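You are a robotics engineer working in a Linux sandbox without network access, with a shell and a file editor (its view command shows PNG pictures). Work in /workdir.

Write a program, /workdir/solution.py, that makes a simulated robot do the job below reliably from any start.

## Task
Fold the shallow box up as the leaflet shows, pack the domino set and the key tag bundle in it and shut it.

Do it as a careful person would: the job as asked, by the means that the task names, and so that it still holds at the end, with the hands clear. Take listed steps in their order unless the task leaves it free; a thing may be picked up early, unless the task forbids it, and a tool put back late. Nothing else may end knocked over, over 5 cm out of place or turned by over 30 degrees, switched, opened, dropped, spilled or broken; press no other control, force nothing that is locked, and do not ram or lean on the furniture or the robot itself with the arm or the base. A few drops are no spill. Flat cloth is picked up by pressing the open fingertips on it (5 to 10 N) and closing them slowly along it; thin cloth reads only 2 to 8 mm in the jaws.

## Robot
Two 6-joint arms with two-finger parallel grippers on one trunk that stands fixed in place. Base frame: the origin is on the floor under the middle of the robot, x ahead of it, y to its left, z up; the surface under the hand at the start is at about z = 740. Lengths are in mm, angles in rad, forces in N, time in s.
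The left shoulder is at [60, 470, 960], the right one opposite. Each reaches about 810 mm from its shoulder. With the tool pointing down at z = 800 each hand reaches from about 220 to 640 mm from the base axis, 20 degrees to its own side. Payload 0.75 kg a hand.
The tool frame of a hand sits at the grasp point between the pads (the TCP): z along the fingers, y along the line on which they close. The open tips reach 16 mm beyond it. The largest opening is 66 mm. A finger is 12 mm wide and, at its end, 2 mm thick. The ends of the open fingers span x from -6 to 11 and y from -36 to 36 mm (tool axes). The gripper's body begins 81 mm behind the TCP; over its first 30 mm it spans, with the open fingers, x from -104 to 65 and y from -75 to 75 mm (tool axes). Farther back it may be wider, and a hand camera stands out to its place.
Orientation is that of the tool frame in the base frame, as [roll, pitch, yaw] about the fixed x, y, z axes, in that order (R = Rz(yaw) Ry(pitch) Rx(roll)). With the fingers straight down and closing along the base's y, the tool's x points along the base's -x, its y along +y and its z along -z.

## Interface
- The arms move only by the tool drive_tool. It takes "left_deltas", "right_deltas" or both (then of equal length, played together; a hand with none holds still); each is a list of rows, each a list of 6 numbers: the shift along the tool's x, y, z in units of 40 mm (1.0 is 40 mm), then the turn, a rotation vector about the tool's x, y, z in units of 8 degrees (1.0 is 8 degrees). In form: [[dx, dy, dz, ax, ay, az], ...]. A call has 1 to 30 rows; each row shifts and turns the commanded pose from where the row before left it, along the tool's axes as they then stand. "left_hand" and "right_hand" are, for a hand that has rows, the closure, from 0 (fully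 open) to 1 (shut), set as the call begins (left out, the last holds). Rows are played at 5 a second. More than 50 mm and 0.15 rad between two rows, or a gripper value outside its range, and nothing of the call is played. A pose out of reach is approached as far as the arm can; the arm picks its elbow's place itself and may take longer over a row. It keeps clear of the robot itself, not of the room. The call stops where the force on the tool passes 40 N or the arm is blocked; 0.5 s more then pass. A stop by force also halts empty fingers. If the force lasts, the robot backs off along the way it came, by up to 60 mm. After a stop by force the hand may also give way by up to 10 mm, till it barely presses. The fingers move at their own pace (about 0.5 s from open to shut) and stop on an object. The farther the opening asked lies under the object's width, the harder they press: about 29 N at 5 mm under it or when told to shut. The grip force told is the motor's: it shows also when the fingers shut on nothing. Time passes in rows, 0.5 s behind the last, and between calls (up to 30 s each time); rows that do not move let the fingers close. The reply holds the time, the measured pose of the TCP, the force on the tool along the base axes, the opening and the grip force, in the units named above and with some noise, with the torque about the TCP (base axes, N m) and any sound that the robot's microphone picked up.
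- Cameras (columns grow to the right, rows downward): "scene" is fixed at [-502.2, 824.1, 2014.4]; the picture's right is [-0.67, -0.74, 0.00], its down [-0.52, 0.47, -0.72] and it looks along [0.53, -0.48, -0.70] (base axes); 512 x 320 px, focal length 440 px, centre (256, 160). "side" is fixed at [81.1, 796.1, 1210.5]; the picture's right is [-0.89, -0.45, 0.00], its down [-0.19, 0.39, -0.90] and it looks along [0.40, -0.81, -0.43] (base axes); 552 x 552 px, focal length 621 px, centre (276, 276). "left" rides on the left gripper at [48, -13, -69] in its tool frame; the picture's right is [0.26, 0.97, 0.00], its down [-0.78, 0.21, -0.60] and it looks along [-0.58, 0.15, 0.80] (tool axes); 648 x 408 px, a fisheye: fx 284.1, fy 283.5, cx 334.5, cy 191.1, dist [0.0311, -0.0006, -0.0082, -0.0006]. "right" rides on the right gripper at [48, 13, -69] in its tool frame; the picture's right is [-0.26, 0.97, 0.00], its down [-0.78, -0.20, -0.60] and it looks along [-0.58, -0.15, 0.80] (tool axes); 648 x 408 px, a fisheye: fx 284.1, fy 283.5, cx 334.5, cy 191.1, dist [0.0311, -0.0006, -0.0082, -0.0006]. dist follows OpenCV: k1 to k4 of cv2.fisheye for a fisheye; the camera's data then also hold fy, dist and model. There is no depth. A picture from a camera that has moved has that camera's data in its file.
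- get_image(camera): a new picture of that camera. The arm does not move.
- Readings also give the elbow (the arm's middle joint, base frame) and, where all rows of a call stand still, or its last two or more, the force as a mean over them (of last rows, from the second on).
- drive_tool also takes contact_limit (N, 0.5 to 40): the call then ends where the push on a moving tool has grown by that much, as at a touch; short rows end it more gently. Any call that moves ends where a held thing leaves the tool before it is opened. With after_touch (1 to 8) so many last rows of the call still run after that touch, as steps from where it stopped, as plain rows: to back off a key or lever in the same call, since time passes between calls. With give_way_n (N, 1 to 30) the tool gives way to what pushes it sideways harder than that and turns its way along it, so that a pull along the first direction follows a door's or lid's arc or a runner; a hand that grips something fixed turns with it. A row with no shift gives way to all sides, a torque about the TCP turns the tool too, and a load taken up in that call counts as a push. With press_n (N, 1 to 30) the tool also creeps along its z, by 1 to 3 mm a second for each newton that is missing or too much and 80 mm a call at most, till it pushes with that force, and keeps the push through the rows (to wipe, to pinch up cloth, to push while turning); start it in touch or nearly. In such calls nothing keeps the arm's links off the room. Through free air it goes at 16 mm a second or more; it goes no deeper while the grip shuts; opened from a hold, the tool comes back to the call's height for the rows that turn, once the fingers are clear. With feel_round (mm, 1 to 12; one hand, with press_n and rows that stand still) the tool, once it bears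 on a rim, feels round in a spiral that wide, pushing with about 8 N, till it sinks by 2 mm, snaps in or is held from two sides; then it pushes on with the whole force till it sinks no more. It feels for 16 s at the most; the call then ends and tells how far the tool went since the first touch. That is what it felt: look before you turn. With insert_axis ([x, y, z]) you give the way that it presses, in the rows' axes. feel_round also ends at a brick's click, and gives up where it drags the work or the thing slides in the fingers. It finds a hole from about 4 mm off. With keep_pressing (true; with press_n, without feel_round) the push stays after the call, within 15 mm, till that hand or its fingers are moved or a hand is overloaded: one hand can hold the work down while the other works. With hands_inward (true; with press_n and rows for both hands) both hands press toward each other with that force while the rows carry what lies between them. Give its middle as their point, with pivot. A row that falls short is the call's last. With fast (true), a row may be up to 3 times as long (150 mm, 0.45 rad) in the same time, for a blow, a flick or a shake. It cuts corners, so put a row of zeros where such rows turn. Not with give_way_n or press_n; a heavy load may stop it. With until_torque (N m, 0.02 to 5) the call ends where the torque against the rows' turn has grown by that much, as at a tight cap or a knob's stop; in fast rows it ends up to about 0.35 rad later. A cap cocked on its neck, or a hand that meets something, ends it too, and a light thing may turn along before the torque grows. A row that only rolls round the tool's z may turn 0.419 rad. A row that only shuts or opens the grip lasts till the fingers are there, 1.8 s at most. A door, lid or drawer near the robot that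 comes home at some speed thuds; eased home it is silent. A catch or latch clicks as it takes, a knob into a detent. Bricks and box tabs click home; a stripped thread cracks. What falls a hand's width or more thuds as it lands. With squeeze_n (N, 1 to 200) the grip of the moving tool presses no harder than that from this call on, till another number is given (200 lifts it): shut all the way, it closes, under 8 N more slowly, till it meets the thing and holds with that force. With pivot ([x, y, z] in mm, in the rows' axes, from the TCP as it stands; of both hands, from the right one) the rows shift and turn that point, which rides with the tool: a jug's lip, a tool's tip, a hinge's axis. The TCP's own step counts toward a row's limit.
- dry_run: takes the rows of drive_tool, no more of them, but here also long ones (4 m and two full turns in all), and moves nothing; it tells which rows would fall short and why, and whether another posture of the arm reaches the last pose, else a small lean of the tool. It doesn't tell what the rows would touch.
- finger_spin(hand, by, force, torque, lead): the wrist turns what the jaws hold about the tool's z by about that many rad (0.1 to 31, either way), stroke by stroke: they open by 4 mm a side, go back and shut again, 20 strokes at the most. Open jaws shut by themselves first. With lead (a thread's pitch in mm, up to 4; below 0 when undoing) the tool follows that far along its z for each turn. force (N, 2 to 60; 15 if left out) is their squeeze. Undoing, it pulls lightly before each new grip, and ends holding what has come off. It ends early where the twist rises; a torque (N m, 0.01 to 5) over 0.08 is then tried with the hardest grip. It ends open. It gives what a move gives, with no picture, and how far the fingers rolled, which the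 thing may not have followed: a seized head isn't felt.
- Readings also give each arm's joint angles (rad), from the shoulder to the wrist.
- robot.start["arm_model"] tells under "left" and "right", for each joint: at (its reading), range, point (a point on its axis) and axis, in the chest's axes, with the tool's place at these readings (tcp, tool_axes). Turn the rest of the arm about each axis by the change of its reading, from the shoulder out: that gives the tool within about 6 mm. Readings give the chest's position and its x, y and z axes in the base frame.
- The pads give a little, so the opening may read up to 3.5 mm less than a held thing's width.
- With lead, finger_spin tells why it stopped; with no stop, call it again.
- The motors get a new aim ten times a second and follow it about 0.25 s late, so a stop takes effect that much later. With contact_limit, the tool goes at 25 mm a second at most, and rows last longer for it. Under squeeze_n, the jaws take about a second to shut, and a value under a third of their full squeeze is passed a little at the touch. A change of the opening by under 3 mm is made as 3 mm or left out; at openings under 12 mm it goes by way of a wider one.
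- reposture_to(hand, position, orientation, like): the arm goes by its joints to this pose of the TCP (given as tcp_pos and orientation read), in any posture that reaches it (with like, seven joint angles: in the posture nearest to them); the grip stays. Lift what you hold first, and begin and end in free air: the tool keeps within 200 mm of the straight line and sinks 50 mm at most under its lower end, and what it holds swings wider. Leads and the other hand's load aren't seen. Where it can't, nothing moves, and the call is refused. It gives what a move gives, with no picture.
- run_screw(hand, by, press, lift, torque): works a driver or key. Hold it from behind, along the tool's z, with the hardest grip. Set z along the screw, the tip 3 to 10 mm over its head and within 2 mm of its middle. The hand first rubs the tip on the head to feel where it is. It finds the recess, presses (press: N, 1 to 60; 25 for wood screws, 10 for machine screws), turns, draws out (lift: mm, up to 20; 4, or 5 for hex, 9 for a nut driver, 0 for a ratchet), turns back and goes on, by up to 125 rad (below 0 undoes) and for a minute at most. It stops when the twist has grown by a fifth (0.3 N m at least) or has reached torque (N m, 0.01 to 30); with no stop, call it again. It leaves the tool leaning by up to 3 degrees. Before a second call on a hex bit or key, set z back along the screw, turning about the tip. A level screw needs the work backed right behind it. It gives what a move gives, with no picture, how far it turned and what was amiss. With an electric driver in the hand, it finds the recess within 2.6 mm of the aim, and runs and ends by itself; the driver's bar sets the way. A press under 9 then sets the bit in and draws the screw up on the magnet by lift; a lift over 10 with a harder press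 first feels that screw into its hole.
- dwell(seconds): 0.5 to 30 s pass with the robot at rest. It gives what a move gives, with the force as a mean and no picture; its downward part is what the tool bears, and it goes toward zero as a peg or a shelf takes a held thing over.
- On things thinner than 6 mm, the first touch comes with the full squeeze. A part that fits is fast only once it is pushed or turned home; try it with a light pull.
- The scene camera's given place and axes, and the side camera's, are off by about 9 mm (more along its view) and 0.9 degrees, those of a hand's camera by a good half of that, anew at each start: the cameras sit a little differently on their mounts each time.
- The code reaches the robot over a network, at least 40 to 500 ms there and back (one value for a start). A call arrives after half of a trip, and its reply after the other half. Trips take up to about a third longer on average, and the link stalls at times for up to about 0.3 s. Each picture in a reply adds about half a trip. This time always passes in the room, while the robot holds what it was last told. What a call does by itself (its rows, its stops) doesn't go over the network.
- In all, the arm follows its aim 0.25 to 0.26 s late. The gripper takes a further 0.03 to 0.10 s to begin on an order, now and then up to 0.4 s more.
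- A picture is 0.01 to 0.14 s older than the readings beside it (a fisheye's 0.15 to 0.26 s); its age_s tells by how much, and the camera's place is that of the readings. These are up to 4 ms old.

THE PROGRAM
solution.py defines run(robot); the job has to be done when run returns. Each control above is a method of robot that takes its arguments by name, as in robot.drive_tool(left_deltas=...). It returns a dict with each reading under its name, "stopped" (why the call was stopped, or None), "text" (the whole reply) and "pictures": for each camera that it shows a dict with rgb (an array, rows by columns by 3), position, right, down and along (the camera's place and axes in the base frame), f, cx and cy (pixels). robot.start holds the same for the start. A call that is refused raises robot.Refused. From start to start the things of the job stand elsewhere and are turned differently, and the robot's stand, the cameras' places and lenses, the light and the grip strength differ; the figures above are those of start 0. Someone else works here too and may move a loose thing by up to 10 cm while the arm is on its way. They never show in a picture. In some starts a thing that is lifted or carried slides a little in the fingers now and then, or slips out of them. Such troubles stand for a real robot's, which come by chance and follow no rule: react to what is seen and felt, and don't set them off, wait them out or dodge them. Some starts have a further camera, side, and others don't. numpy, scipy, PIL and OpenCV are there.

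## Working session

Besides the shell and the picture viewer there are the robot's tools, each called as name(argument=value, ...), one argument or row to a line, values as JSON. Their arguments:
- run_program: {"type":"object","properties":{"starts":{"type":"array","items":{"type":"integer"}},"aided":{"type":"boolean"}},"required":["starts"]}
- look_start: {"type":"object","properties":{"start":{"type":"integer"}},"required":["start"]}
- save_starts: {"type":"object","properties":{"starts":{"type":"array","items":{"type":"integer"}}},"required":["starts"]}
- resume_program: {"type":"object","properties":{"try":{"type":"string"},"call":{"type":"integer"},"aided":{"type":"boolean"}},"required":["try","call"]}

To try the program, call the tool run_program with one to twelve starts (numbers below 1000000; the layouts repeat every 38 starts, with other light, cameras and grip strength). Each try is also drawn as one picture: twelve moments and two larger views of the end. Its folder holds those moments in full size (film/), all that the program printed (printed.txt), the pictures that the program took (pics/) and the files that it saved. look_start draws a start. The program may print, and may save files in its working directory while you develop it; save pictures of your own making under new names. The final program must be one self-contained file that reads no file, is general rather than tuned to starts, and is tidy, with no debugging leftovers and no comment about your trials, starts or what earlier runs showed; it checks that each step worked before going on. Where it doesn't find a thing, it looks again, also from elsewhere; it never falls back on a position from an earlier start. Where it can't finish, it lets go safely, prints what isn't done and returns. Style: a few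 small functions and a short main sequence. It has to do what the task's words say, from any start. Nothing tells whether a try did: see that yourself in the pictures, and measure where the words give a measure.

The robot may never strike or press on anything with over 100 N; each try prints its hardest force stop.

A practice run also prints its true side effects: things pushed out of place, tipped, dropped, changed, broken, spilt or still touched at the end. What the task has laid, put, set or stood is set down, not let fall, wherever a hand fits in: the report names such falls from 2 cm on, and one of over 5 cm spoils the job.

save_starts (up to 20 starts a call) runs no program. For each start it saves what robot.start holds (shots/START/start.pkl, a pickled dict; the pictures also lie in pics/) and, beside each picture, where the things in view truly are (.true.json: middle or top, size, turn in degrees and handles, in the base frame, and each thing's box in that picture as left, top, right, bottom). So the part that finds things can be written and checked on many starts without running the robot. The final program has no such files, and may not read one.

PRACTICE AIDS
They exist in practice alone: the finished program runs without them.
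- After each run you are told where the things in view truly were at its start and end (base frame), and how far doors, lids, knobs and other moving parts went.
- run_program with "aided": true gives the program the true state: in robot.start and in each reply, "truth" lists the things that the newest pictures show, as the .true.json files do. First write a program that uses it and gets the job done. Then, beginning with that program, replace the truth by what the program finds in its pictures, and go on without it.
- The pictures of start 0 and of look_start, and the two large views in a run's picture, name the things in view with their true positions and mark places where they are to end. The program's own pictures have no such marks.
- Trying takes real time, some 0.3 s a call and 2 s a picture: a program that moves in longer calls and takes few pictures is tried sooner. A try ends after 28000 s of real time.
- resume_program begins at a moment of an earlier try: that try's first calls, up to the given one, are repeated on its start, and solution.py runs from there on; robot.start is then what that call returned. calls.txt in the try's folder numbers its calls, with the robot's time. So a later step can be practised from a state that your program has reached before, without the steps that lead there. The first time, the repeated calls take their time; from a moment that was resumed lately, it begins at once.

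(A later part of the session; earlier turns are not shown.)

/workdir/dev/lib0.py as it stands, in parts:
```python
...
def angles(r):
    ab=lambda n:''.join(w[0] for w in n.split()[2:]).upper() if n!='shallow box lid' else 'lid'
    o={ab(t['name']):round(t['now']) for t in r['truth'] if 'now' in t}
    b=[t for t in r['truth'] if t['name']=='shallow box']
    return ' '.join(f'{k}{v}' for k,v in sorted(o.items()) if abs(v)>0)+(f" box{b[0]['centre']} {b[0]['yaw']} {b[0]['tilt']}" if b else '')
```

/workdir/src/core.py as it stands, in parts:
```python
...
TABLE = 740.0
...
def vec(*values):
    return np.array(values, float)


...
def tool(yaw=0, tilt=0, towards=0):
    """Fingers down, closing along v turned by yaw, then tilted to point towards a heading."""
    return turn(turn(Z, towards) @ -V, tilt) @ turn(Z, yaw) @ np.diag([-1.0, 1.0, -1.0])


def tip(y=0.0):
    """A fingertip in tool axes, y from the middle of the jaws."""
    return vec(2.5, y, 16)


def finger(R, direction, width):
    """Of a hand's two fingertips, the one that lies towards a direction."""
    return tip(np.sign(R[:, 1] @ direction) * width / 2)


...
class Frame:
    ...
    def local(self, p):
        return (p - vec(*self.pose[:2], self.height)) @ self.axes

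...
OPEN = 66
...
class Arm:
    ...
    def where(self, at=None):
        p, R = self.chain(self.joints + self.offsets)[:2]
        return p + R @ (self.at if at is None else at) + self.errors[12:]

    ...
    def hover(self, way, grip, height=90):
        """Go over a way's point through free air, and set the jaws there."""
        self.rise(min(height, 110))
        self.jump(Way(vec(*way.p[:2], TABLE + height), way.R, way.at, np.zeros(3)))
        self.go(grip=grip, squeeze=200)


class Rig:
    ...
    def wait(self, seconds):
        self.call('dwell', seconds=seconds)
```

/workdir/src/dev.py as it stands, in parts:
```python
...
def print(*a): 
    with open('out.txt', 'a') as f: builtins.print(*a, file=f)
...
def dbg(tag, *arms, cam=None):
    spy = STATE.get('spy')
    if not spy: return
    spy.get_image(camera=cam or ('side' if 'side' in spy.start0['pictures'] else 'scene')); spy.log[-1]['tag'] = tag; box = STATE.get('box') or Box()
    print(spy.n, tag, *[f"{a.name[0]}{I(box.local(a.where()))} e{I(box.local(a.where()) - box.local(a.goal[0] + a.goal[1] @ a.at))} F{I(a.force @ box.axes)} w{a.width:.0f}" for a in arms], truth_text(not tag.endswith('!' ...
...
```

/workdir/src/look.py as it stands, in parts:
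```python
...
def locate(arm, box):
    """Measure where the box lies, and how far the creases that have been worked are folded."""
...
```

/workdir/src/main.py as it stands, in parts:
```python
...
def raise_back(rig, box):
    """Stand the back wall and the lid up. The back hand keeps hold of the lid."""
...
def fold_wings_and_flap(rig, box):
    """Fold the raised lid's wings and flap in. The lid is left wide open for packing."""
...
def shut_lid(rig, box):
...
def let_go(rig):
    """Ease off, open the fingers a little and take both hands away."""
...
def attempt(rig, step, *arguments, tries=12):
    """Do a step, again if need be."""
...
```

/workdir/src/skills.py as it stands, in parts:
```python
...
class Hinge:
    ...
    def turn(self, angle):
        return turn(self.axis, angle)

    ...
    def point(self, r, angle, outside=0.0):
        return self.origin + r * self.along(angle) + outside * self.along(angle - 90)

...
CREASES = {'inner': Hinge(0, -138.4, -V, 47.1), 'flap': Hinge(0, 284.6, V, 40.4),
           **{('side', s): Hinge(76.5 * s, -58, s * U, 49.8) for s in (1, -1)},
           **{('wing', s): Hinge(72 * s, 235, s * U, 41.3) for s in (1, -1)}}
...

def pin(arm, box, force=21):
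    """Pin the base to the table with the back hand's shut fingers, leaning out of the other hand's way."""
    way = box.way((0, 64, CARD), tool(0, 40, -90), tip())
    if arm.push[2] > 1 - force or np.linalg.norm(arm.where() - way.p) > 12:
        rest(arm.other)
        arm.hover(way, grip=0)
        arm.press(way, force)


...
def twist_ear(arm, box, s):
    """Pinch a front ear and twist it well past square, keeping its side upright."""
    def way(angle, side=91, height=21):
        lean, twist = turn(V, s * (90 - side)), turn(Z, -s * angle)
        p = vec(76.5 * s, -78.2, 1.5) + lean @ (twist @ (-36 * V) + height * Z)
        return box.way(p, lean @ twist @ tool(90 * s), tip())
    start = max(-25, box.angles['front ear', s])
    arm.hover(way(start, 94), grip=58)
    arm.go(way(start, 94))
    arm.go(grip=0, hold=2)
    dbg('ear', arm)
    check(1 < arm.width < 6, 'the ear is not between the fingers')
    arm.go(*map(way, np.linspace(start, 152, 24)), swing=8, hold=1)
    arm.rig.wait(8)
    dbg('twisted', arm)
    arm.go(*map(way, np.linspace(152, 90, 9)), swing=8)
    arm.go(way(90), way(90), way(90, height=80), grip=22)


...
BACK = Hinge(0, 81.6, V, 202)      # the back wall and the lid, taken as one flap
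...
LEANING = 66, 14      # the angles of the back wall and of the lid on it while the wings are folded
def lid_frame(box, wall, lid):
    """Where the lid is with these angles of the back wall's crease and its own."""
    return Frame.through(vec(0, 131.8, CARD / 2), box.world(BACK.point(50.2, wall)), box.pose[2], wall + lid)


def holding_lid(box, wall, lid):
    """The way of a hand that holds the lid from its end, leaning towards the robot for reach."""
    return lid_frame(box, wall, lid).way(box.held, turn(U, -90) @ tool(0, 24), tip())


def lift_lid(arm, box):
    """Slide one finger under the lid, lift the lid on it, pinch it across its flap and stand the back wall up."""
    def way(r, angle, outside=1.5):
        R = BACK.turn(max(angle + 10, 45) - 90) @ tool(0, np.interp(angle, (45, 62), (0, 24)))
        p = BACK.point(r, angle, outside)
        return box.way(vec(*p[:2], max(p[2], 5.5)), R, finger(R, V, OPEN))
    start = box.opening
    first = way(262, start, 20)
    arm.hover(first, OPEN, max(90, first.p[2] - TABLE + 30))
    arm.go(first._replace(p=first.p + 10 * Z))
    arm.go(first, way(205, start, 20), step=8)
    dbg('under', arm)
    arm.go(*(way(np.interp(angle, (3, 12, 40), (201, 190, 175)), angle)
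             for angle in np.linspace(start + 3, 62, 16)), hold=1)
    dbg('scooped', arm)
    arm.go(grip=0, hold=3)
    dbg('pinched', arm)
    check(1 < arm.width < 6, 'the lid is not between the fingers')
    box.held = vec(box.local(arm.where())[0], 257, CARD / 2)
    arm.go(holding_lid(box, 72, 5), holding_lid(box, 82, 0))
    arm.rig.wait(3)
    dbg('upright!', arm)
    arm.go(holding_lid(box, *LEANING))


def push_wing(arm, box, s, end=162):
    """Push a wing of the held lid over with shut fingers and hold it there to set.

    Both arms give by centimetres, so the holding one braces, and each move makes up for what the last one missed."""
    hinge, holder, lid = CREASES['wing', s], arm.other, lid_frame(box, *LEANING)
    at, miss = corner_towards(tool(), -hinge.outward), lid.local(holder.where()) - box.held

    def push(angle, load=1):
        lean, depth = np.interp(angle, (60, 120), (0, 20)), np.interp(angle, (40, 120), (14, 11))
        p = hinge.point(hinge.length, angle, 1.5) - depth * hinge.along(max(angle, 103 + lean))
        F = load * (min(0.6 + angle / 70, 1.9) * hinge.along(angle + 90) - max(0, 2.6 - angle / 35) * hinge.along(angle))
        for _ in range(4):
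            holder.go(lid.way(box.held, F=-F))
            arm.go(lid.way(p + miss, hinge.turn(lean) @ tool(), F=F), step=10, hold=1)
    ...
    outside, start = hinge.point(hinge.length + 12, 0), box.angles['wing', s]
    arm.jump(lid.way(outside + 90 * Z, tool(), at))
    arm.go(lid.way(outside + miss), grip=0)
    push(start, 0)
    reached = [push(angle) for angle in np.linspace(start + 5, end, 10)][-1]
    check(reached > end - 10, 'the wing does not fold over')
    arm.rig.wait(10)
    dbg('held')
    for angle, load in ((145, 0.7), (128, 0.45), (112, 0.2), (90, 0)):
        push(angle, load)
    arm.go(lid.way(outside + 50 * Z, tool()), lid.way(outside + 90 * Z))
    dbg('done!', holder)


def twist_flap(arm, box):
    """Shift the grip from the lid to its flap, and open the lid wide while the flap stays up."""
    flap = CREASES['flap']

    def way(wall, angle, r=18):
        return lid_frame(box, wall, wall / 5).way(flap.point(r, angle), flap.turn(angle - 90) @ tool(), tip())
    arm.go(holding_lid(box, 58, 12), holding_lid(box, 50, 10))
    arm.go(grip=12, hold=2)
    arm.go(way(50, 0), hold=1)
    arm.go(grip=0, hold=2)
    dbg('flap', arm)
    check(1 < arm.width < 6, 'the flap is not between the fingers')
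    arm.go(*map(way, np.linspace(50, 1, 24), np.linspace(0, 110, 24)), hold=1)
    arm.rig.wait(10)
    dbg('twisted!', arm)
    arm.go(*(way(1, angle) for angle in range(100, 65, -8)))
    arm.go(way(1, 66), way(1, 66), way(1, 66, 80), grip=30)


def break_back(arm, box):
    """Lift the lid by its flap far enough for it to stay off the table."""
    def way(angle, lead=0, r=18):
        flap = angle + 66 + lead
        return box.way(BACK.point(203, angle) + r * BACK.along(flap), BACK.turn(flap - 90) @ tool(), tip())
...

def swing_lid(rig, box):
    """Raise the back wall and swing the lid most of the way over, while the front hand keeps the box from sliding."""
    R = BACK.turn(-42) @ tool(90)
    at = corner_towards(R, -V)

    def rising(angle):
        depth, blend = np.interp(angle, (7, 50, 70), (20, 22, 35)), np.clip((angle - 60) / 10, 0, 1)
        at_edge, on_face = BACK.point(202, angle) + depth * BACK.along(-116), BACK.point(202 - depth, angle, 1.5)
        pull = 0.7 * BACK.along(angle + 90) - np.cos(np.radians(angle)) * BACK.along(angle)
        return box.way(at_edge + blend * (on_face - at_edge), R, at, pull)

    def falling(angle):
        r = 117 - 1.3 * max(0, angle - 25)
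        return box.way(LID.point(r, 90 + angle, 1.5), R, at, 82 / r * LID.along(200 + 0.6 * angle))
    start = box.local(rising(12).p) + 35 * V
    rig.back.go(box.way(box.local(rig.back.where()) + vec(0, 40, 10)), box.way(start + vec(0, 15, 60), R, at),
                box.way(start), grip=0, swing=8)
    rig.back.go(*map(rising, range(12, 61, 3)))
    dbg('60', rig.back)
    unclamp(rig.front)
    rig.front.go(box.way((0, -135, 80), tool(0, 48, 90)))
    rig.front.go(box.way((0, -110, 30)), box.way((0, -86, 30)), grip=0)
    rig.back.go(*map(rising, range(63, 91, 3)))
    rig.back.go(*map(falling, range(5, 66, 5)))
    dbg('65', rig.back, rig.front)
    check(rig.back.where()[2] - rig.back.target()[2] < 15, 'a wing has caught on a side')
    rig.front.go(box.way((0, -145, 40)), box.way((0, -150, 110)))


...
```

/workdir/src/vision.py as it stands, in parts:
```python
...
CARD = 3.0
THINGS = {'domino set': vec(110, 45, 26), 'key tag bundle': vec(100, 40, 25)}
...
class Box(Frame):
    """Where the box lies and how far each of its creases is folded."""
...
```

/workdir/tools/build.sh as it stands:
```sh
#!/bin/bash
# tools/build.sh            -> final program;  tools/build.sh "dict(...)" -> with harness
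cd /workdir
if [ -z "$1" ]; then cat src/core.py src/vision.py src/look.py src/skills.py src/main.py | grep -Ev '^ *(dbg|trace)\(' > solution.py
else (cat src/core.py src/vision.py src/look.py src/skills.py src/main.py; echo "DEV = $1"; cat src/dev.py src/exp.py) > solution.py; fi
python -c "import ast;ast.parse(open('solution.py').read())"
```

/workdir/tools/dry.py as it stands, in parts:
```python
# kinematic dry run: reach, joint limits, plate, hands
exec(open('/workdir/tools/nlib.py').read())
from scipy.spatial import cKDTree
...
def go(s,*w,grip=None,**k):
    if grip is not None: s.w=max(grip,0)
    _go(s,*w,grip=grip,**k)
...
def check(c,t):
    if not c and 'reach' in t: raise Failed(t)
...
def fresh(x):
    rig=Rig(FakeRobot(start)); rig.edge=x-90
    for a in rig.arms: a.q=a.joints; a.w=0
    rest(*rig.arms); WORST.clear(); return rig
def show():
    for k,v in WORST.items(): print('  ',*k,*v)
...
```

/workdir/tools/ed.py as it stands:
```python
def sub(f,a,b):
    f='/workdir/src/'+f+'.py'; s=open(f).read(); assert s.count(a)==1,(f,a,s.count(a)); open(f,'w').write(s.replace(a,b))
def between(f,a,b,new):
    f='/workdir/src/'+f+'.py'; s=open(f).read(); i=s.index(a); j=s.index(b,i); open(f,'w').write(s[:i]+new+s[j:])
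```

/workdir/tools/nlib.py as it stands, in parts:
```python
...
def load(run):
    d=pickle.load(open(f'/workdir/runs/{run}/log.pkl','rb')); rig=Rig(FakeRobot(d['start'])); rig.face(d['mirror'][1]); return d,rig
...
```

```bash
cd /workdir; grep -h -A3 "raise_wing\|fold_wing\|== 1[2-5] " runs/106_start*/out.txt | grep -i "LW" | cut -c1-200 | head -70; grep -h "held\|done!\|w16[0-9]" runs/109_start2041/out.txt runs/110_start2041/out.txt | cut -c1-150
```

```text
10.5/26 12.2/19 25 26 26 28 26 27 28 10.2/20 b11.6 | 9.7/28 9.4/26 8.8/26 8.3/27 7.7/26 6.0/26 2.1/25 783 prise 38 l[-61,236,2] e[-1,0,0] F[-7,-4,25] w43  LLW52
-7 -7 -8 -7 -6 -6 -7 -6 -4 -1 -2 1 -14 -20 -16 -18 -19 -16 -15 -17 812 at [437.3 -55.7 -2] w-=10 | d[0.5 0.4 0.2] LLW20
157/2 961 swept l[40,230,17] e[-5,-5,-1] F[3,-1,1] w0  RLW158
967 at [440.4 -56.1 -0.4] w+=96 | d[-0.3 0 0.8] RLW95
162/5 978 swept l[-41,238,12] e[2,3,-3] F[-3,2,3] w0  LLW163
984 at [441.3 -56.3 -0.6] w-=96 | d[0.6 -0.2 0.6] LLW98
-22 -25 -23 30 8.8/23 10.2/23 23 -12 7.1/21 b8.5 | 6.6/21 6.3/25 6.0/24 5.5/26 4.9/26 4.6/24 3.5/23 2.7/23 573 prise 45 l[-61,239,4] e[2,2,-1] F[-5,-6,22] w44  LLW54
581 at [420.7 -74.5 3] w-=28 | d[-1 1.1 -0.1] LLW28
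159/3 643 swept l[39,231,15] e[-6,-4,-3] F[2,-1,2] w0  RLW165
649 at [421.9 -78.5 3.3] w+=100 | d[-1.8 1.1 0.2] RLW99
161/4 660 swept l[-39,239,13] e[4,4,-2] F[-3,1,3] w0  LLW166
666 at [423 -77.7 3.2] w-=96 | d[-0.7 1.9 0.1] LLW99
-23 -26 -8 -2 33 10.1/21 12.0/22 29 -13 9.8/21 b8.7 | 9.4/20 8.7/22 8.3/23 7.9/23 7.5/25 6.4/24 5.3/23 3.8/22 586 prise 45 r[-61,236,4] e[2,1,-1] F[-5,-6,22] w45  RLW56
594 at [400.6 -74.7 -1.4] w-=31 | d[-1.7 0.8 0.2] RLW29
154/3 651 swept r[40,229,17] e[-5,-6,0] F[3,-2,2] w0  LLW159
657 at [403.9 -81.3 0.1] w+=96 | d[-1.3 1.2 -0.3] LLW95
161/5 668 swept r[-39,239,13] e[4,4,-2] F[-3,2,3] w0  RLW165
674 at [403.8 -82.1 -0] w-=96 | d[-0.4 0.5 -0.4] RLW99
9.0/25 10.4/23 27 30 26 24 26 26 30 9.0/23 b10.3 | 8.3/25 8.0/28 7.7/26 7.3/26 6.6/26 6.0/26 4.3/24 1.5/23 553 prise 45 l[-61,238,0] e[1,2,0] F[-6,-5,23] w43  LLW60
561 at [409.4 -77.9 -0.5] w-=25 | d[0.7 0.7 0.3] LLW32
156/2 703 swept l[40,229,17] e[-5,-6,-1] F[2,0,2] w0  RLW156
709 at [401.1 -85.6 -1] w+=93 | d[0.4 -0 -0.2] RLW93
162/4 720 swept l[-39,239,12] e[4,4,-2] F[-3,2,3] w0  LLW160
726 at [400.7 -85.8 -1.1] w-=96 | d[-0 -0.3 -0.3] LLW96
-23 -27 -26 -3 0 33 9.5/22 9.5/25 24 15 13 -26 5.9/24 b6.0 | 4.8/23 4.5/23 4.1/25 3.8/25 -4.6/22 748 prise 24 l[-62,241,1] e[4,2,-3] F[-3,-4,22] w36  LLW7
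160/2 926 swept l[38,229,16] e[-7,-6,-1] F[3,-1,1] w0  RLW161
932 at [414.7 -83.4 1] w+=96 | d[-0.1 0.8 -0.3] RLW96
164/5 943 swept l[-38,240,12] e[5,5,-3] F[-3,3,3] w0  LLW164
949 at [414.2 -83.5 0.9] w-=96 | d[-0.6 0.7 -0.4] LLW98
9.3/26 9.3/21 11 11 9 13 13 15 12 9.1/26 b10.5 | 8.9/26 8.3/25 7.8/26 7.4/25 7.0/23 6.2/24 4.9/25 3.0/23 536 prise 45 l[-60,237,1] e[1,1,-1] F[-5,-6,23] w44  LLW60
544 at [400.7 -82.1 0.5] w-=24 | d[-0.1 -0.3 -0.1] LLW32
162/2 607 swept l[39,230,15] e[-6,-5,-3] F[3,-1,2] w0  RLW163
613 at [403.7 -85.7 1.3] w+=98 | d[-0.1 0 -0.4] RLW98
162/5 624 swept l[-39,239,13] e[5,4,-1] F[-3,3,3] w0  LLW161
630 at [403.4 -85.7 1.2] w-=96 | d[0.6 0.1 -0.5] LLW96
-21 -25 7 11 33 9.4/25 9.4/21 13 12 14 -24 6.1/23 b6.9 | 5.3/21 4.9/24 4.9/22 4.6/24 3.8/23 3.5/25 1.6/22 1.2/22 514 prise 45 l[-64,239,2] e[1,1,-1] F[-6,-5,22] w42  LLW52
522 at [409.3 -72.7 -0.1] w-=27 | d[-0 -1.2 0.5] LLW26
158/2 584 swept l[39,229,16] e[-6,-6,-2] F[3,-1,2] w0  RLW160
590 at [411.6 -72.7 0.3] w+=96 | d[0.3 -1.2 -0.1] RLW96
163/4 601 swept l[-39,239,12] e[4,4,-3] F[-2,3,2] w0  LLW164
607 at [411.8 -72.8 0.2] w-=96 | d[0.5 -0.3 0.8] LLW98
8.6/26 8.6/22 21 17 17 17 19 17 19 8.1/22 b10.6 | 7.8/28 7.6/28 7.1/27 6.5/28 6.0/27 5.2/26 3.7/25 2.1/23 768 prise 45 r[-61,237,1] e[0,1,-2] F[-7,-6,23] w43  RLW59
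776 at [399.7 -86.6 -0.5] w-=25 | d[-0.5 0.1 -0.7] RLW31
161/1 902 swept r[37,229,15] e[-8,-6,-3] F[3,-1,0] w0  LLW162
908 at [403.6 -92.4 -0.4] w+=97 | d[-0.6 0.3 -0.6] LLW97
163/5 919 swept r[-37,240,13] e[7,5,-2] F[-2,2,3] w0  RLW163
925 at [402.9 -92.2 -0.5] w-=96 | d[-1.3 0.5 -0.8] RLW98
-21 -23 -23 -23 16 10.0/21 10.0/24 -4 -28 7.3/20 b6.8 | 6.7/22 6.4/22 5.8/22 -2.9/20 622 prise 19 l[-62,237,1] e[3,0,-2] F[-3,-5,22] w38  LLW4
156/2 739 swept l[39,229,17] e[-6,-6,-1] F[3,-1,2] w0  RLW156
745 at [416 -74.5 1.6] w+=94 | d[-2.8 0.3 -0.1] RLW93
162/4 756 swept l[-38,240,13] e[5,5,-2] F[-3,3,3] w0  LLW161
762 at [414.9 -76 1.1] w-=96 | d[-3 -0.1 0.3] LLW96
9.0/26 10.6/18 27 31 29 32 28 28 27 8.9/20 b11.1 | 8.3/25 8.0/25 7.5/26 7.2/26 6.5/27 5.3/24 3.2/24 1.5/23 762 prise 45 l[-60,237,1] e[1,2,-1] F[-6,-5,23] w43  LLW58
770 at [409.6 -85.3 2.5] w-=25 | d[-1.9 -0.7 -1] LLW30
159/2 833 swept l[38,229,16] e[-7,-6,-1] F[1,0,2] w0  RLW160
839 at [411.7 -86.6 2.8] w+=97 | d[-0.7 -0 -0.7] RLW96
163/4 850 swept l[-37,240,13] e[7,5,-2] F[-2,2,3] w0  LLW164
856 at [411.4 -87.6 2.6] w-=96 | d[-1.1 -0 -1] LLW98
9.2/24 10.8/20 24 28 24 26 28 27 28 8.9/21 b10.8 | 8.5/26 8.1/26 7.7/26 7.0/28 6.6/25 5.8/25 4.7/23 2.8/23 598 prise 45 l[-59,236,5] e[3,1,1] F[-3,-7,23] w44  LLW60
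606 at [400.4 -86 -1.5] w-=23 | d[0.6 0.2 0.2] LLW32
155/3 664 swept l[40,230,17] e[-5,-5,0] F[3,-2,1] w0  RLW161
670 at [403.1 -88.1 -0.6] w+=97 | d[1.3 0.2 0] RLW96
162/4 681 swept l[-40,239,13] e[4,4,-2] F[-3,3,3] w0  LLW168
687 at [402.1 -88.4 -0.9] w-=96 | d[0.3 -0.2 -0.2] LLW101
9.8/23 12.7/21 26 31 27 26 27 26 27 9.6/19 b11.6 | 9.3/29 8.7/26 8.4/28 7.8/26 7.1/27 6.2/25 4.8/24 3.5/23 675 prise 45 r[-59,236,1] e[2,0,0] F[-5,-6,23] w45  RLW62
683 at [450 -49 0.7] w-=25 | d[-1 0.5 -0.7] RLW33
156/2 745 swept r[40,229,17] e[-5,-6,-1] F[4,-2,1] w0  LLW158
751 at [453.1 -51.7 1.8] w+=94 | d[0.1 0.9 -0.5] LLW95
161/4 762 swept r[-39,238,13] e[4,3,-1] F[-3,2,3] w0  RLW162
768 at [453 -51.6 1.8] w-=96 | d[-0 1 -0.5] RLW97
834 w162 felt 175 e[-4,0,-7] m[30,5,18] ff[-2,5,-1] r[44,117,159] e[-26,20,0] F[-5,-6,2] w0 l[5,125,179] e[5,1,9] F[2,3,-2] w2  RLW172
837 w162 felt 173 e[-2,0,-6] m[31,5,23] ff[-2,5,-1] r[46,115,160] e[-27,23,0] F[1,-1,0] w0 l[5,124,180] e[5,0,10] F[3,1,-1] w2  
840 w162 felt 166 e[3,-2,-3] m[29,7,25] ff[-2,5,-1] r[47,109,158] e[-27,21,-2] F[3,0,0] w0 l[2,121,180] e[2,-2,10] F[2,2,-2] w2  RLW165
844 w162 felt 165 e[2,-1,-2] m[28,7,26] ff[-2,5,-1] r[47,108,161] e[-25,22,-1] F[3,-1,-1] w0 l[2,121,181] e[2,-3,11] F[1,3,-1] w2  lid6
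858 done! l[-1,125,175] e[-1,1,4] F[-1,0,-1] w2 d[-4.1 -4.8 0.1] 
893 w162 felt 152 e[-18,-3,-3] m[14,7,14] ff[1,5,-1] r[-60,108,155] e[-19,9,-2] F[-9,-5,2] w0 l[1,120,178] e[1,-4,8] F[6,5,-2] w2  BW67 LLW114
896 w162 felt 151 e[-18,-4,-3] m[27,9,16] ff[1,5,-1] r[-56,110,155] e[-27,13,-5] F[-9,-7,1] w0 l[5,123,179] e[5,-1,8] F[7,6,0] w2  
899 w162 felt 157 e[-2,0,2] m[29,9,14] ff[1,5,-1] r[-39,107,160] e[-23,12,-3] F[-7,-3,1] w0 l[6,124,179] e[6,0,8] F[8,1,0] w2  LLW153
902 w162 felt 176 e[28,3,-6] m[9,7,18] ff[1,5,-1] r[-24,103,162] e[-10,7,-1] F[-4,-4,2] w0 l[-10,112,179] e[-10,-12,8] F[2,2,-1] w2  LLW172
905 w162 felt 173 e[28,4,-2] m[-11,4,20] ff[1,5,-1] r[-33,94,163] e[1,2,2] F[3,0,-1] w0 l[-18,106,179] e[-18,-18,8] F[0,1,-1] w2  LLW167
909 w162 felt 169 e[22,0,0] m[-26,4,20] ff[1,5,-1] r[-44,88,161] e[9,-2,3] F[4,-1,0] w0 l[-23,103,181] e[-23,-21,10] F[0,2,-1] w2  LLW164
923 done! l[-1,125,174] e[-1,2,4] F[-1,1,1] w2 d[-6.1 -4.8 0.1] 
850 w162 felt 163 e[0,0,-1] m[-9,8,0] h[-3,7,4]  RLW161
852 held  RLW164
855 done! l[1,126,178] e[0,2,8] F[1,0,0] w2 d[-0.1 -3.6 -0.8] RLW93
```

```bash
cd /workdir; cat tools/nlib.py | head -60; ls runs/111_start2041 | head; ls runs/111_start2041/pics | head -5; ls tools
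```

```text
# offline access to the new program and its logs
import pickle, numpy as np, cv2, sys
src=''.join(open(f'/workdir/src/{n}.py').read() for n in ('core','vision','look','skills','main'))
exec(compile(src,'prog','exec'))
np.set_printoptions(suppress=True, linewidth=220, precision=2)
def dbg(*a,**k): pass
trace=dbg; I=lambda v:str(np.round(v).astype(int).tolist()).replace(' ','')
class FakeRobot:
    class Refused(Exception): pass
    def __init__(s,start): s.start=start
def load(run):
    d=pickle.load(open(f'/workdir/runs/{run}/log.pkl','rb')); rig=Rig(FakeRobot(d['start'])); rig.face(d['mirror'][1]); return d,rig
def views(d,rig):
    out=[]; last=d['start']
    for e in d['log']:
        if e['f']!='get_image': last=e['r']; continue
        if e['cam'] in('left','right'):
            arm=[a for a in rig.arms if a.name==e['cam']][0]
            v=View(arm,np.delete(last[arm.name+'_joint angles'],2),e['pic']); v.n=e['n']; v.e=e; out.append(v)
    return out
def project(v,P,camera=None):
    (eye,axes),lens=camera or v.camera,v.lens
    x,y,z=np.moveaxis((P-eye)@axes,-1,0); r=np.hypot(x,y)+1e-9; a=np.minimum(np.arctan2(r,z),1.4); s=a*np.polyval([*lens['dist'][::-1],1],a**2)/r
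    return np.stack([lens['f']*x*s+lens['cx'],lens['fy']*y*s+lens['cy']],-1)
def draw(v,box=None,camera=None,text=''):
    im=np.ascontiguousarray(v.lens['rgb'][...,::-1]).copy()
    if box is not None:
        for p in project(v,box.edges()[0][:,1],camera): cv2.circle(im,(int(p[0]*8),int(p[1]*8)),6,(0,0,255),-1,cv2.LINE_AA,3)
    cv2.putText(im,f'{v.n} {text}',(5,22),0,.7,(255,255,255),2); return im
def sheet(ims,path,cols=3,scale=1):
    ims=[cv2.resize(i,(int(648*scale),int(408*scale))) for i in ims]
    while len(ims)%cols: ims.append(ims[0]*0)
    cv2.imwrite(path,np.vstack([np.hstack(ims[i:i+cols]) for i in range(0,len(ims),cols)]))
calls.txt
film
film.png
log.pkl
out.txt
pics
printed.txt
solution.py
1003_side.json
1003_side.png
1006_side.json
1006_side.png
1009_side.json
brief.sh
build.sh
calib1.py
calib2.py
calib3.py
calib4.py
colour.py
colour2.py
dry.py
ed.py
extent.py
fitbody.py
fr.py
geom.py
lean.py
locks.sh
locs.py
ls_starts.py
nlib.py
offfind.py
offline.py
out.sh
peek.py
plot.py
prises.py
prises2.py
retries.sh
sag.py
sheet.py
span.py
templ.py
templ2.py
tips.py
tipzoom.py
topview.py
trace.py
```

```bash
cd /workdir; cat > /tmp/v1.py <<'E'
exec(open('/workdir/tools/nlib.py').read())
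d,rig=load('111_start2041')
ims=[]
for e in d['log']:
    if e['f']=='get_image' and e['n'] in (958,975,981,984,987,989):
        im=np.ascontiguousarray(e['pic']['rgb'][...,::-1]).copy()
        print(e['n'],e['cam'],im.shape)
        cv2.putText(im,str(e['n']),(5,22),0,.7,(255,255,255),2); ims.append(im)
cv2.imwrite('/tmp/a.png',np.vstack([np.hstack(ims[:3]),np.hstack(ims[3:])]))
E
python /tmp/v1.py
```

```text
958 side (552, 552, 3)
975 side (552, 552, 3)
981 side (552, 552, 3)
984 side (552, 552, 3)
987 side (552, 552, 3)
989 side (552, 552, 3)
```

View /tmp/a.png

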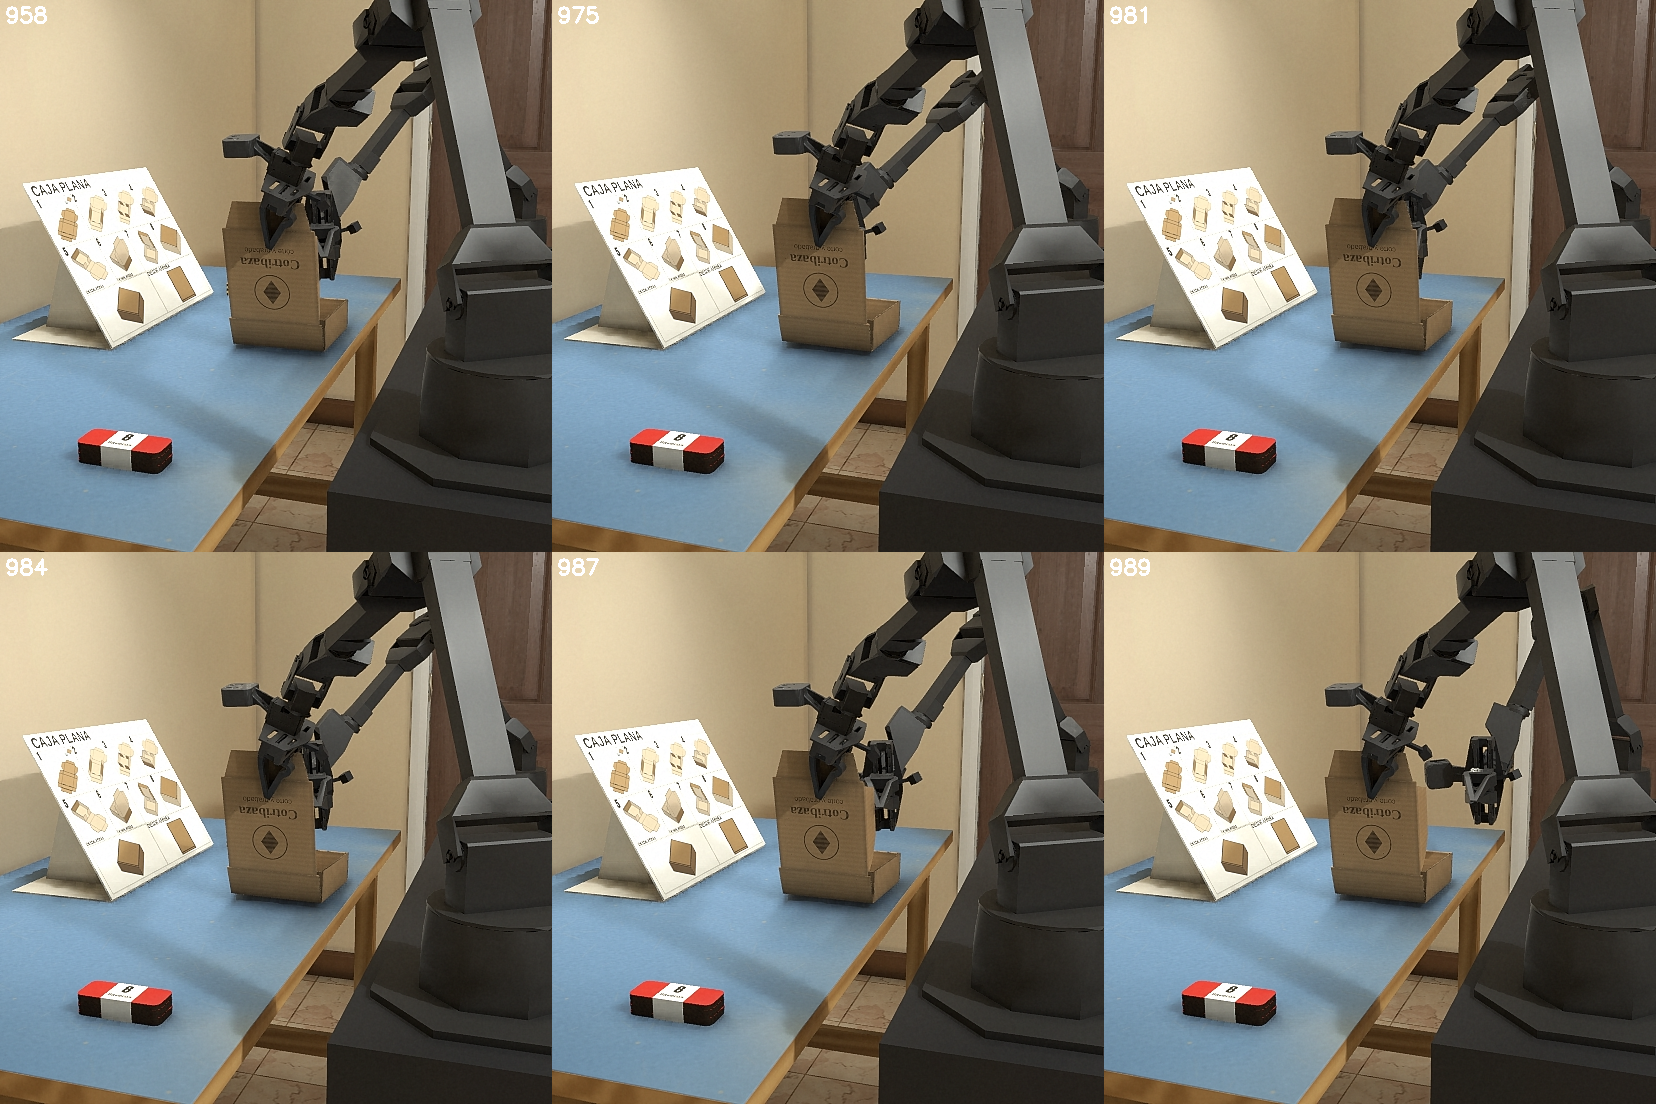

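```bash
cd /workdir; grep -n "opening\|held" src/vision.py; cat > /tmp/e.py <<'E'
exec(open('tools/ed.py').read())
between('skills','def lift_lid(arm, box):','def push_wing(','''def holding_flap(box, wall, angle, r=18):
    """The way of a hand that holds the flap at an angle to the lid, which bends a little as it lifts the back wall."""
    flap = CREASES['flap']
    return lid_frame(box, wall, wall / 5).way(flap.point(r, angle), flap.turn(angle - 90) @ tool(), tip())


def pinch(arm, part):
    arm.go(grip=0, hold=3)
    dbg(part, arm)
    check(1 < arm.width < 6, f'the {part} is not between the fingers')


def lift_by_flap(arm, box, *end):
    """Take the standing flap and move it to these angles of the back wall and of the flap."""
    start = box.opening / 1.15, box.angles['flap']
    arm.hover(holding_flap(box, *start, 90), grip=36, height=90 + 3.5 * box.opening)
    arm.go(holding_flap(box, *start))
    pinch(arm, 'flap')
    arm.go(*(holding_flap(box, *angles) for angles in np.linspace(start, end, 14)))


def scoop_lid(arm, box):
    """Slide one finger under the flap and lift the lid on it until it lies between the jaws."""
    def way(r, angle, outside=1.5):
        R = BACK.turn(max(angle + 10, 45) - 90) @ tool(0, np.interp(angle, (45, 62), (0, 24)))
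        p = BACK.point(r, angle, outside)
        return box.way(vec(*p[:2], max(p[2], 5.5)), R, finger(R, V, OPEN))
    start = box.opening
    first = way(262, start, 20)
    arm.hover(first, OPEN, max(90, first.p[2] - TABLE + 30))
    arm.go(first._replace(p=first.p + 10 * Z))
    arm.go(first, way(205, start, 20), step=8)
    dbg('under', arm)
    arm.go(*(way(np.interp(angle, (3, 12, 40), (201, 190, 175)), angle)
             for angle in np.linspace(start + 3, 62, 16)), hold=1)
    dbg('scooped', arm)


def lift_lid(arm, box):
    """Pinch the lid across its flap and stand the back wall up with it."""
    if box.angles['flap'] < 40:
        scoop_lid(arm, box)
    else:
        lift_by_flap(arm, box, 50, 0)
        arm.go(grip=12, hold=2)
        arm.go(holding_lid(box, 50, 10))
    pinch(arm, 'lid')
    box.held = vec(box.local(arm.where())[0], 257, CARD / 2)
    arm.go(*(holding_lid(box, *angles) for angles in ((66, 7), (74, 4), (82, 0))))
    arm.rig.wait(3)
    dbg('upright!', arm)
    arm.go(holding_lid(box, *LEANING))


''')
between('skills','def twist_flap(arm, box):','def swing_lid(','''def twist_flap(arm, box):
    """Shift the grip from the lid to its flap, and open the lid wide while the flap stays up."""
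    arm.go(holding_lid(box, 58, 12), holding_lid(box, 50, 10))
    arm.go(grip=12, hold=2)
    arm.go(holding_flap(box, 50, 0), hold=1)
    pinch(arm, 'flap')
    arm.go(*(holding_flap(box, *angles) for angles in np.linspace((50, 0), (1, 110), 24)), hold=1)
    arm.rig.wait(10)
    dbg('twisted!', arm)
    arm.go(*(holding_flap(box, 1, angle) for angle in range(100, 65, -8)))
    arm.go(*(holding_flap(box, 1, 66, r) for r in (18, 18, 80)), grip=30)


def break_back(arm, box):
    """Lift the lid by its flap far enough for it to stay off the table."""
    lift_by_flap(arm, box, 42, 70)
    arm.rig.wait(6)
    dbg('lifted', arm)
    arm.go(*(holding_flap(box, wall, 66) for wall in (35, 29, 23, 17, 12)))
    arm.go(*(holding_flap(box, 12, 66, r) for r in (18, 18, 70)), grip=30)


''')
sub('skills',"def push_wing(arm, box, s, end=162):","def push_wing(arm, box, s):")
sub('skills',"    hinge, holder, lid = CREASES['wing', s], arm.other, lid_frame(box, *LEANING)\n","    hinge, holder, lid, end = CREASES['wing', s], arm.other, lid_frame(box, *LEANING), 163 - 2 * s\n")
sub('skills',"""    for angle, load in ((145, 0.7), (128, 0.45), (112, 0.2), (90, 0)):
        push(angle, load)
    arm.go(lid.way(outside + 50 * Z, tool()), lid.way(outside + 90 * Z))
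""","""    for angle, load in ((145, 0.7), (128, 0.45), (114, 0.2)):
        push(angle, load)
    arm.go(lid.way(hinge.point(hinge.length + 12, 95, 3) + miss), step=6)
    dbg('off')
    arm.go(lid.way(outside + 90 * Z, tool()))
""")
sub('skills',"""    arm.go(grip=0, hold=2)
    dbg('ear', arm)
    check(1 < arm.width < 6, 'the ear is not between the fingers')
""","""    pinch(arm, 'ear')
""")
s=open('src/skills.py').read()
a=s.index('def pinch(arm, part):'); b=s.index('def lift_by_flap')
f=s[a:b]; s=s[:a]+s[b:]
s=s.replace('def pin(arm, box, force=21):', f+'def pin(arm, box, force=21):')
open('src/skills.py','w').write(s)
E
python /tmp/e.py; cat > src/exp.py <<'E'

def experiment(rig, box):
    raise_back(rig, box)
    fold_wings_and_flap(rig, box)
    print('AGAIN'); let_go(rig); box.angles['wing', -1] = 85
    fold_wings_and_flap(rig, box)
    for name in THINGS: attempt(rig, pack, box, name, tries=2)
    shut_lid(rig, box)
E
sed -n '/^def push_wing/,/^def twist_flap/p' src/skills.py; cat /tmp/t1.py; cat tools/dry.py
```

```text
59:        self.held = None                            # the point of the lid that was last pinched
62:    def opening(self):
def push_wing(arm, box, s):
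    """Push a wing of the held lid over with shut fingers and hold it there to set.

    Both arms give by centimetres, so the holding one braces, and each move makes up for what the last one missed."""
    hinge, holder, lid, end = CREASES['wing', s], arm.other, lid_frame(box, *LEANING), 163 - 2 * s
    at, miss = corner_towards(tool(), -hinge.outward), lid.local(holder.where()) - box.held

    def push(angle, load=1):
        lean, depth = np.interp(angle, (60, 120), (0, 20)), np.interp(angle, (40, 120), (14, 11))
        p = hinge.point(hinge.length, angle, 1.5) - depth * hinge.along(max(angle, 103 + lean))
        F = load * (min(0.6 + angle / 70, 1.9) * hinge.along(angle + 90) - max(0, 2.6 - angle / 35) * hinge.along(angle))
        for _ in range(4):
            holder.go(lid.way(box.held, F=-F))
            arm.go(lid.way(p + miss, hinge.turn(lean) @ tool(), F=F), step=10, hold=1)
            felt = lid.local(arm.where()) - lid.local(holder.where()) + box.held
            miss[:] += 0.7 * (p - felt)
            dbg(f'w{angle:.0f} felt {hinge.angle(felt):.0f} e{I(felt - p)} m{I(miss)} h{I(lid.local(holder.where()) - box.held)}')
            if np.linalg.norm((p - felt)[::2]) < (5 if angle < end else 3):
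                break
        return hinge.angle(felt)
    outside, start = hinge.point(hinge.length + 12, 0), box.angles['wing', s]
    arm.jump(lid.way(outside + 90 * Z, tool(), at))
    arm.go(lid.way(outside + miss), grip=0)
    push(start, 0)
    reached = [push(angle) for angle in np.linspace(start + 5, end, 10)][-1]
    check(reached > end - 10, 'the wing does not fold over')
    arm.rig.wait(10)
    dbg('held')
    for angle, load in ((145, 0.7), (128, 0.45), (114, 0.2)):
        push(angle, load)
    arm.go(lid.way(hinge.point(hinge.length + 12, 95, 3) + miss), step=6)
    dbg('off')
    arm.go(lid.way(outside + 90 * Z, tool()))
    dbg('done!', holder)


def twist_flap(arm, box):
exec(open('/workdir/tools/dry.py').read())
place=lambda r,b,st,a: locate(a,b)
for x,y in ((448,-137),(448,-157),(434,-137),(402,-78),(395,-98),(395,-75),(417,-110)):
  for back in (0,46):
    r=fresh(x); b=Box(x,y,0); print(x,y,back); b.angles.update({('wing',1):25,('wing',-1):25,'back':back})
    try: raise_back(r,b); fold_wings_and_flap(r,b)
    except Failed as e: print(e)
    show()
# kinematic dry run: reach, joint limits, plate, hands
exec(open('/workdir/tools/nlib.py').read())
from scipy.spatial import cKDTree
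import inspect
_n=np.linspace(0,1,7); _G=np.array([(a,b,c) for a in _n for b in _n for c in _n if (a in(0,1))+(b in(0,1))+(c in(0,1))>=1])
def _box(*r): r=np.array(r,float); return r[:,0]+_G*(r[:,1]-r[:,0])
def hull(arm,w):
    f=_G[:,2:]; fin=_box((-6,11),(0,2),(16,16))*f+(1-f)*_box((-22,23),(0,33),(-64,-64)); fin=np.r_[fin,_box((-20,20),(0,33),(-83,-64))[::3]]+[0,w/2,0]
    return dict(fin=np.r_[fin,fin*[1,-1,1]],rail=np.r_[_box((-20,16),(-75,0),(-100,-81)),_box((-20,16),(0,75),(-100,-81))],d405=_box((-107,-30),(-21,21),(-123,-95)),fish=_box((25,63),vec(-10,10)-13*arm.side,(-90,-62)),motor=_box((-25,30),(-28,28),(-215,-100)))
def body(arm,q):
    t,R,o,_=arm.chain(q); P={k:t+v@R.T for k,v in hull(arm,arm.w).items()}
    P['arm']=np.concatenate([np.linspace(o[2],o[3],25)+d*25 for d in np.r_[np.eye(3),-np.eye(3)]]); return P
WORST={}; FULL=[True]; OBST=[None]
def note(k,d,lim,x=''):
    if d<lim:
        f=sys._getframe()
        while f and not(f.f_code.co_filename=='prog' and f.f_code.co_name not in('go','jump','command','<listcomp>','stage','press','bear','rise','hover','look_from')): f=f.f_back
        k=(f.f_code.co_name if f else '',k)
        if d<WORST.get(k,(1e9,))[0]: WORST[k]=(round(float(d),2 if abs(d)<1 else 0),x)
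def look(arm,q,jump=False):
    h=arm.name[0]; arm.q=q
    note(h+' reach',606-np.linalg.norm(np.subtract(*arm.chain(q)[2][[3,0]])),10); note(h+' joint',min((q-LOWEST).min(),(HIGHEST-q).min()),.07,q.round(1))
    if not jump: note(h+' wrist',abs(q[4]),.3)
    if not FULL[0]: return
    o=arm.other; P=body(arm,q); Q=body(o,o.q)
    for k,X in P.items():
        note(h+' plate',np.maximum(X[:,0]-182,X[:,2]-834).min(),10,k); note(h+' leaflet',(arm.rig.edge+360+.4*(X[:,2]-740)-X[:,0]).min(),0,k)
        if k!='fin': note(h+' table',X[:,2].min()-743,8,k)
        elif jump: note(h+' sink',X[:,2].min()-740,70)
        if OBST[0] is not None and (jump or k!='fin'): note(h+' box',OBST[0].query(X)[0].min(),25,k)
    if np.linalg.norm(P['rail'][0]-Q['rail'][0])<450:
        for k,X in P.items():
            T=cKDTree(X)
            for k2,Y in Q.items(): note('hands',T.query(Y,distance_upper_bound=60)[0].min(),40,k+'-'+k2)
_cmd,_jump,_go=Arm.command,Arm.jump,Arm.go
def command(s,point,R,push):
    r=_cmd(s,point,R,push); q=s.solve(point-R@s.at,R); look(s,q)
    qc=s.aim+s.sag(q)+s.slack*FRICTION; note(s.name[0]+' cmdjoint',min((qc-LOWEST).min(),(HIGHEST-qc).min()),.05,qc.round(1)); note(s.name[0]+' cmdreach',qc[2]-ELBOW_BEND,.2)
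    return r
def jump(s,way):
    q0=s.q; _jump(s,way); q1=s.aim
    for f in np.linspace(0,1,9): look(s,q0+f*(q1-q0),True)
def go(s,*w,grip=None,**k):
    if grip is not None: s.w=max(grip,0)
    _go(s,*w,grip=grip,**k)
Arm.command,Arm.jump,Arm.go=command,jump,go; Arm.play=lambda s,*a:None
Arm.joints=property(lambda s:s.q if hasattr(s,'q') else np.delete(s.rig.reading[s.name+'_joint angles'],2)); Arm.width=property(lambda s:s.w or 5); Arm.torque=property(lambda s:np.zeros(3)); Arm.force=property(lambda s:13*Z)
Rig.call=lambda s,*a,**k:None
def check(c,t):
    if not c and 'reach' in t: raise Failed(t)
class View:
    take=staticmethod(lambda arm:View())
    fit=lambda *a,**k:True; scan=search=lambda *a,**k:None
start=pickle.load(open('/workdir/shots/0/start.pkl','rb'))
def fresh(x):
    rig=Rig(FakeRobot(start)); rig.edge=x-90
    for a in rig.arms: a.q=a.joints; a.w=0
    rest(*rig.arms); WORST.clear(); return rig
def show():
    for k,v in WORST.items(): print('  ',*k,*v)
def span(fn,x,ys=range(-160,50,10),yaw=0):
    ok=[]; FULL[0]=False
    for y in ys:
        rig=fresh(x)
        try: fn(rig,Box(x,y,yaw))
        except Failed: continue
        if not any(k[1][2:] in('reach','joint','cmdjoint') for k in WORST): ok.append(y)
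    FULL[0]=True; return f'{ok[0]}..{ok[-1]}' if ok else 'none'
def obstacle(box,**a):
    b=Box(*box.pose); b.angles.update({n:90 for n in PANELS if n[0] in('side','front ear','back ear') or n in('front','top','inner')}); b.angles.update(a); OBST[0]=cKDTree(b.edges()[0].reshape(-1,3))
```

```bash
cd /workdir; cat > /tmp/e.py <<'E'
exec(open('tools/ed.py').read())
sub('skills',"""            felt = lid.local(arm.where()) - lid.local(holder.where()) + box.held
""","""            check(holder.width > 1, 'the lid has slipped out of the hand')
            felt = lid.local(arm.where()) - lid.local(holder.where()) + box.held
""")
E
python /tmp/e.py; cat > /tmp/t1.py <<'E'
exec(open('/workdir/tools/dry.py').read())
place=lambda r,b,st,a: locate(a,b)
for x,y in ((448,-147),(402,-85)):
  for back,flap in ((0,25),(2,66),(30,66),(2,41),(46,66)):
    r=fresh(x); b=Box(x,y,0); print(x,y,back,flap); b.angles.update({('wing',1):25,('wing',-1):85,'back':back,'flap':flap})
    try: raise_back(r,b); fold_wings_and_flap(r,b)
    except Failed as e: print(e)
    show()
for x,y in ((443,-5),(400,-20)):
  for back in (2,20):
    r=fresh(x); b=Box(x,y,0); print('shut',x,y,back); b.angles.update({'back':back,'flap':66})
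    try: break_back(r.back,b)
    except Failed as e: print(e)
    show()
E
python /tmp/t1.py; tools/build.sh "dict(resume=('108_start2041',771), exp=1)"
```

```text
448 -147 0 25
   push hands 33.0 fin-fin
448 -147 2 66Traceback (most recent call last):
  File "/tmp/t1.py", line 6, in <module>
    try: raise_back(r,b); fold_wings_and_flap(r,b)
         ~~~~~~~~~~^^^^^
  File "prog", line 1427, in raise_back
  File "prog", line 1075, in lift_lid
  File "prog", line 1033, in holding_lid
  File "prog", line 88, in way
  File "prog", line 82, in world
ValueError: matmul: Input operand 0 does not have enough dimensions (has 0, gufunc core with signature (n?,k),(k,m?)->(n?,m?) requires 1)
```

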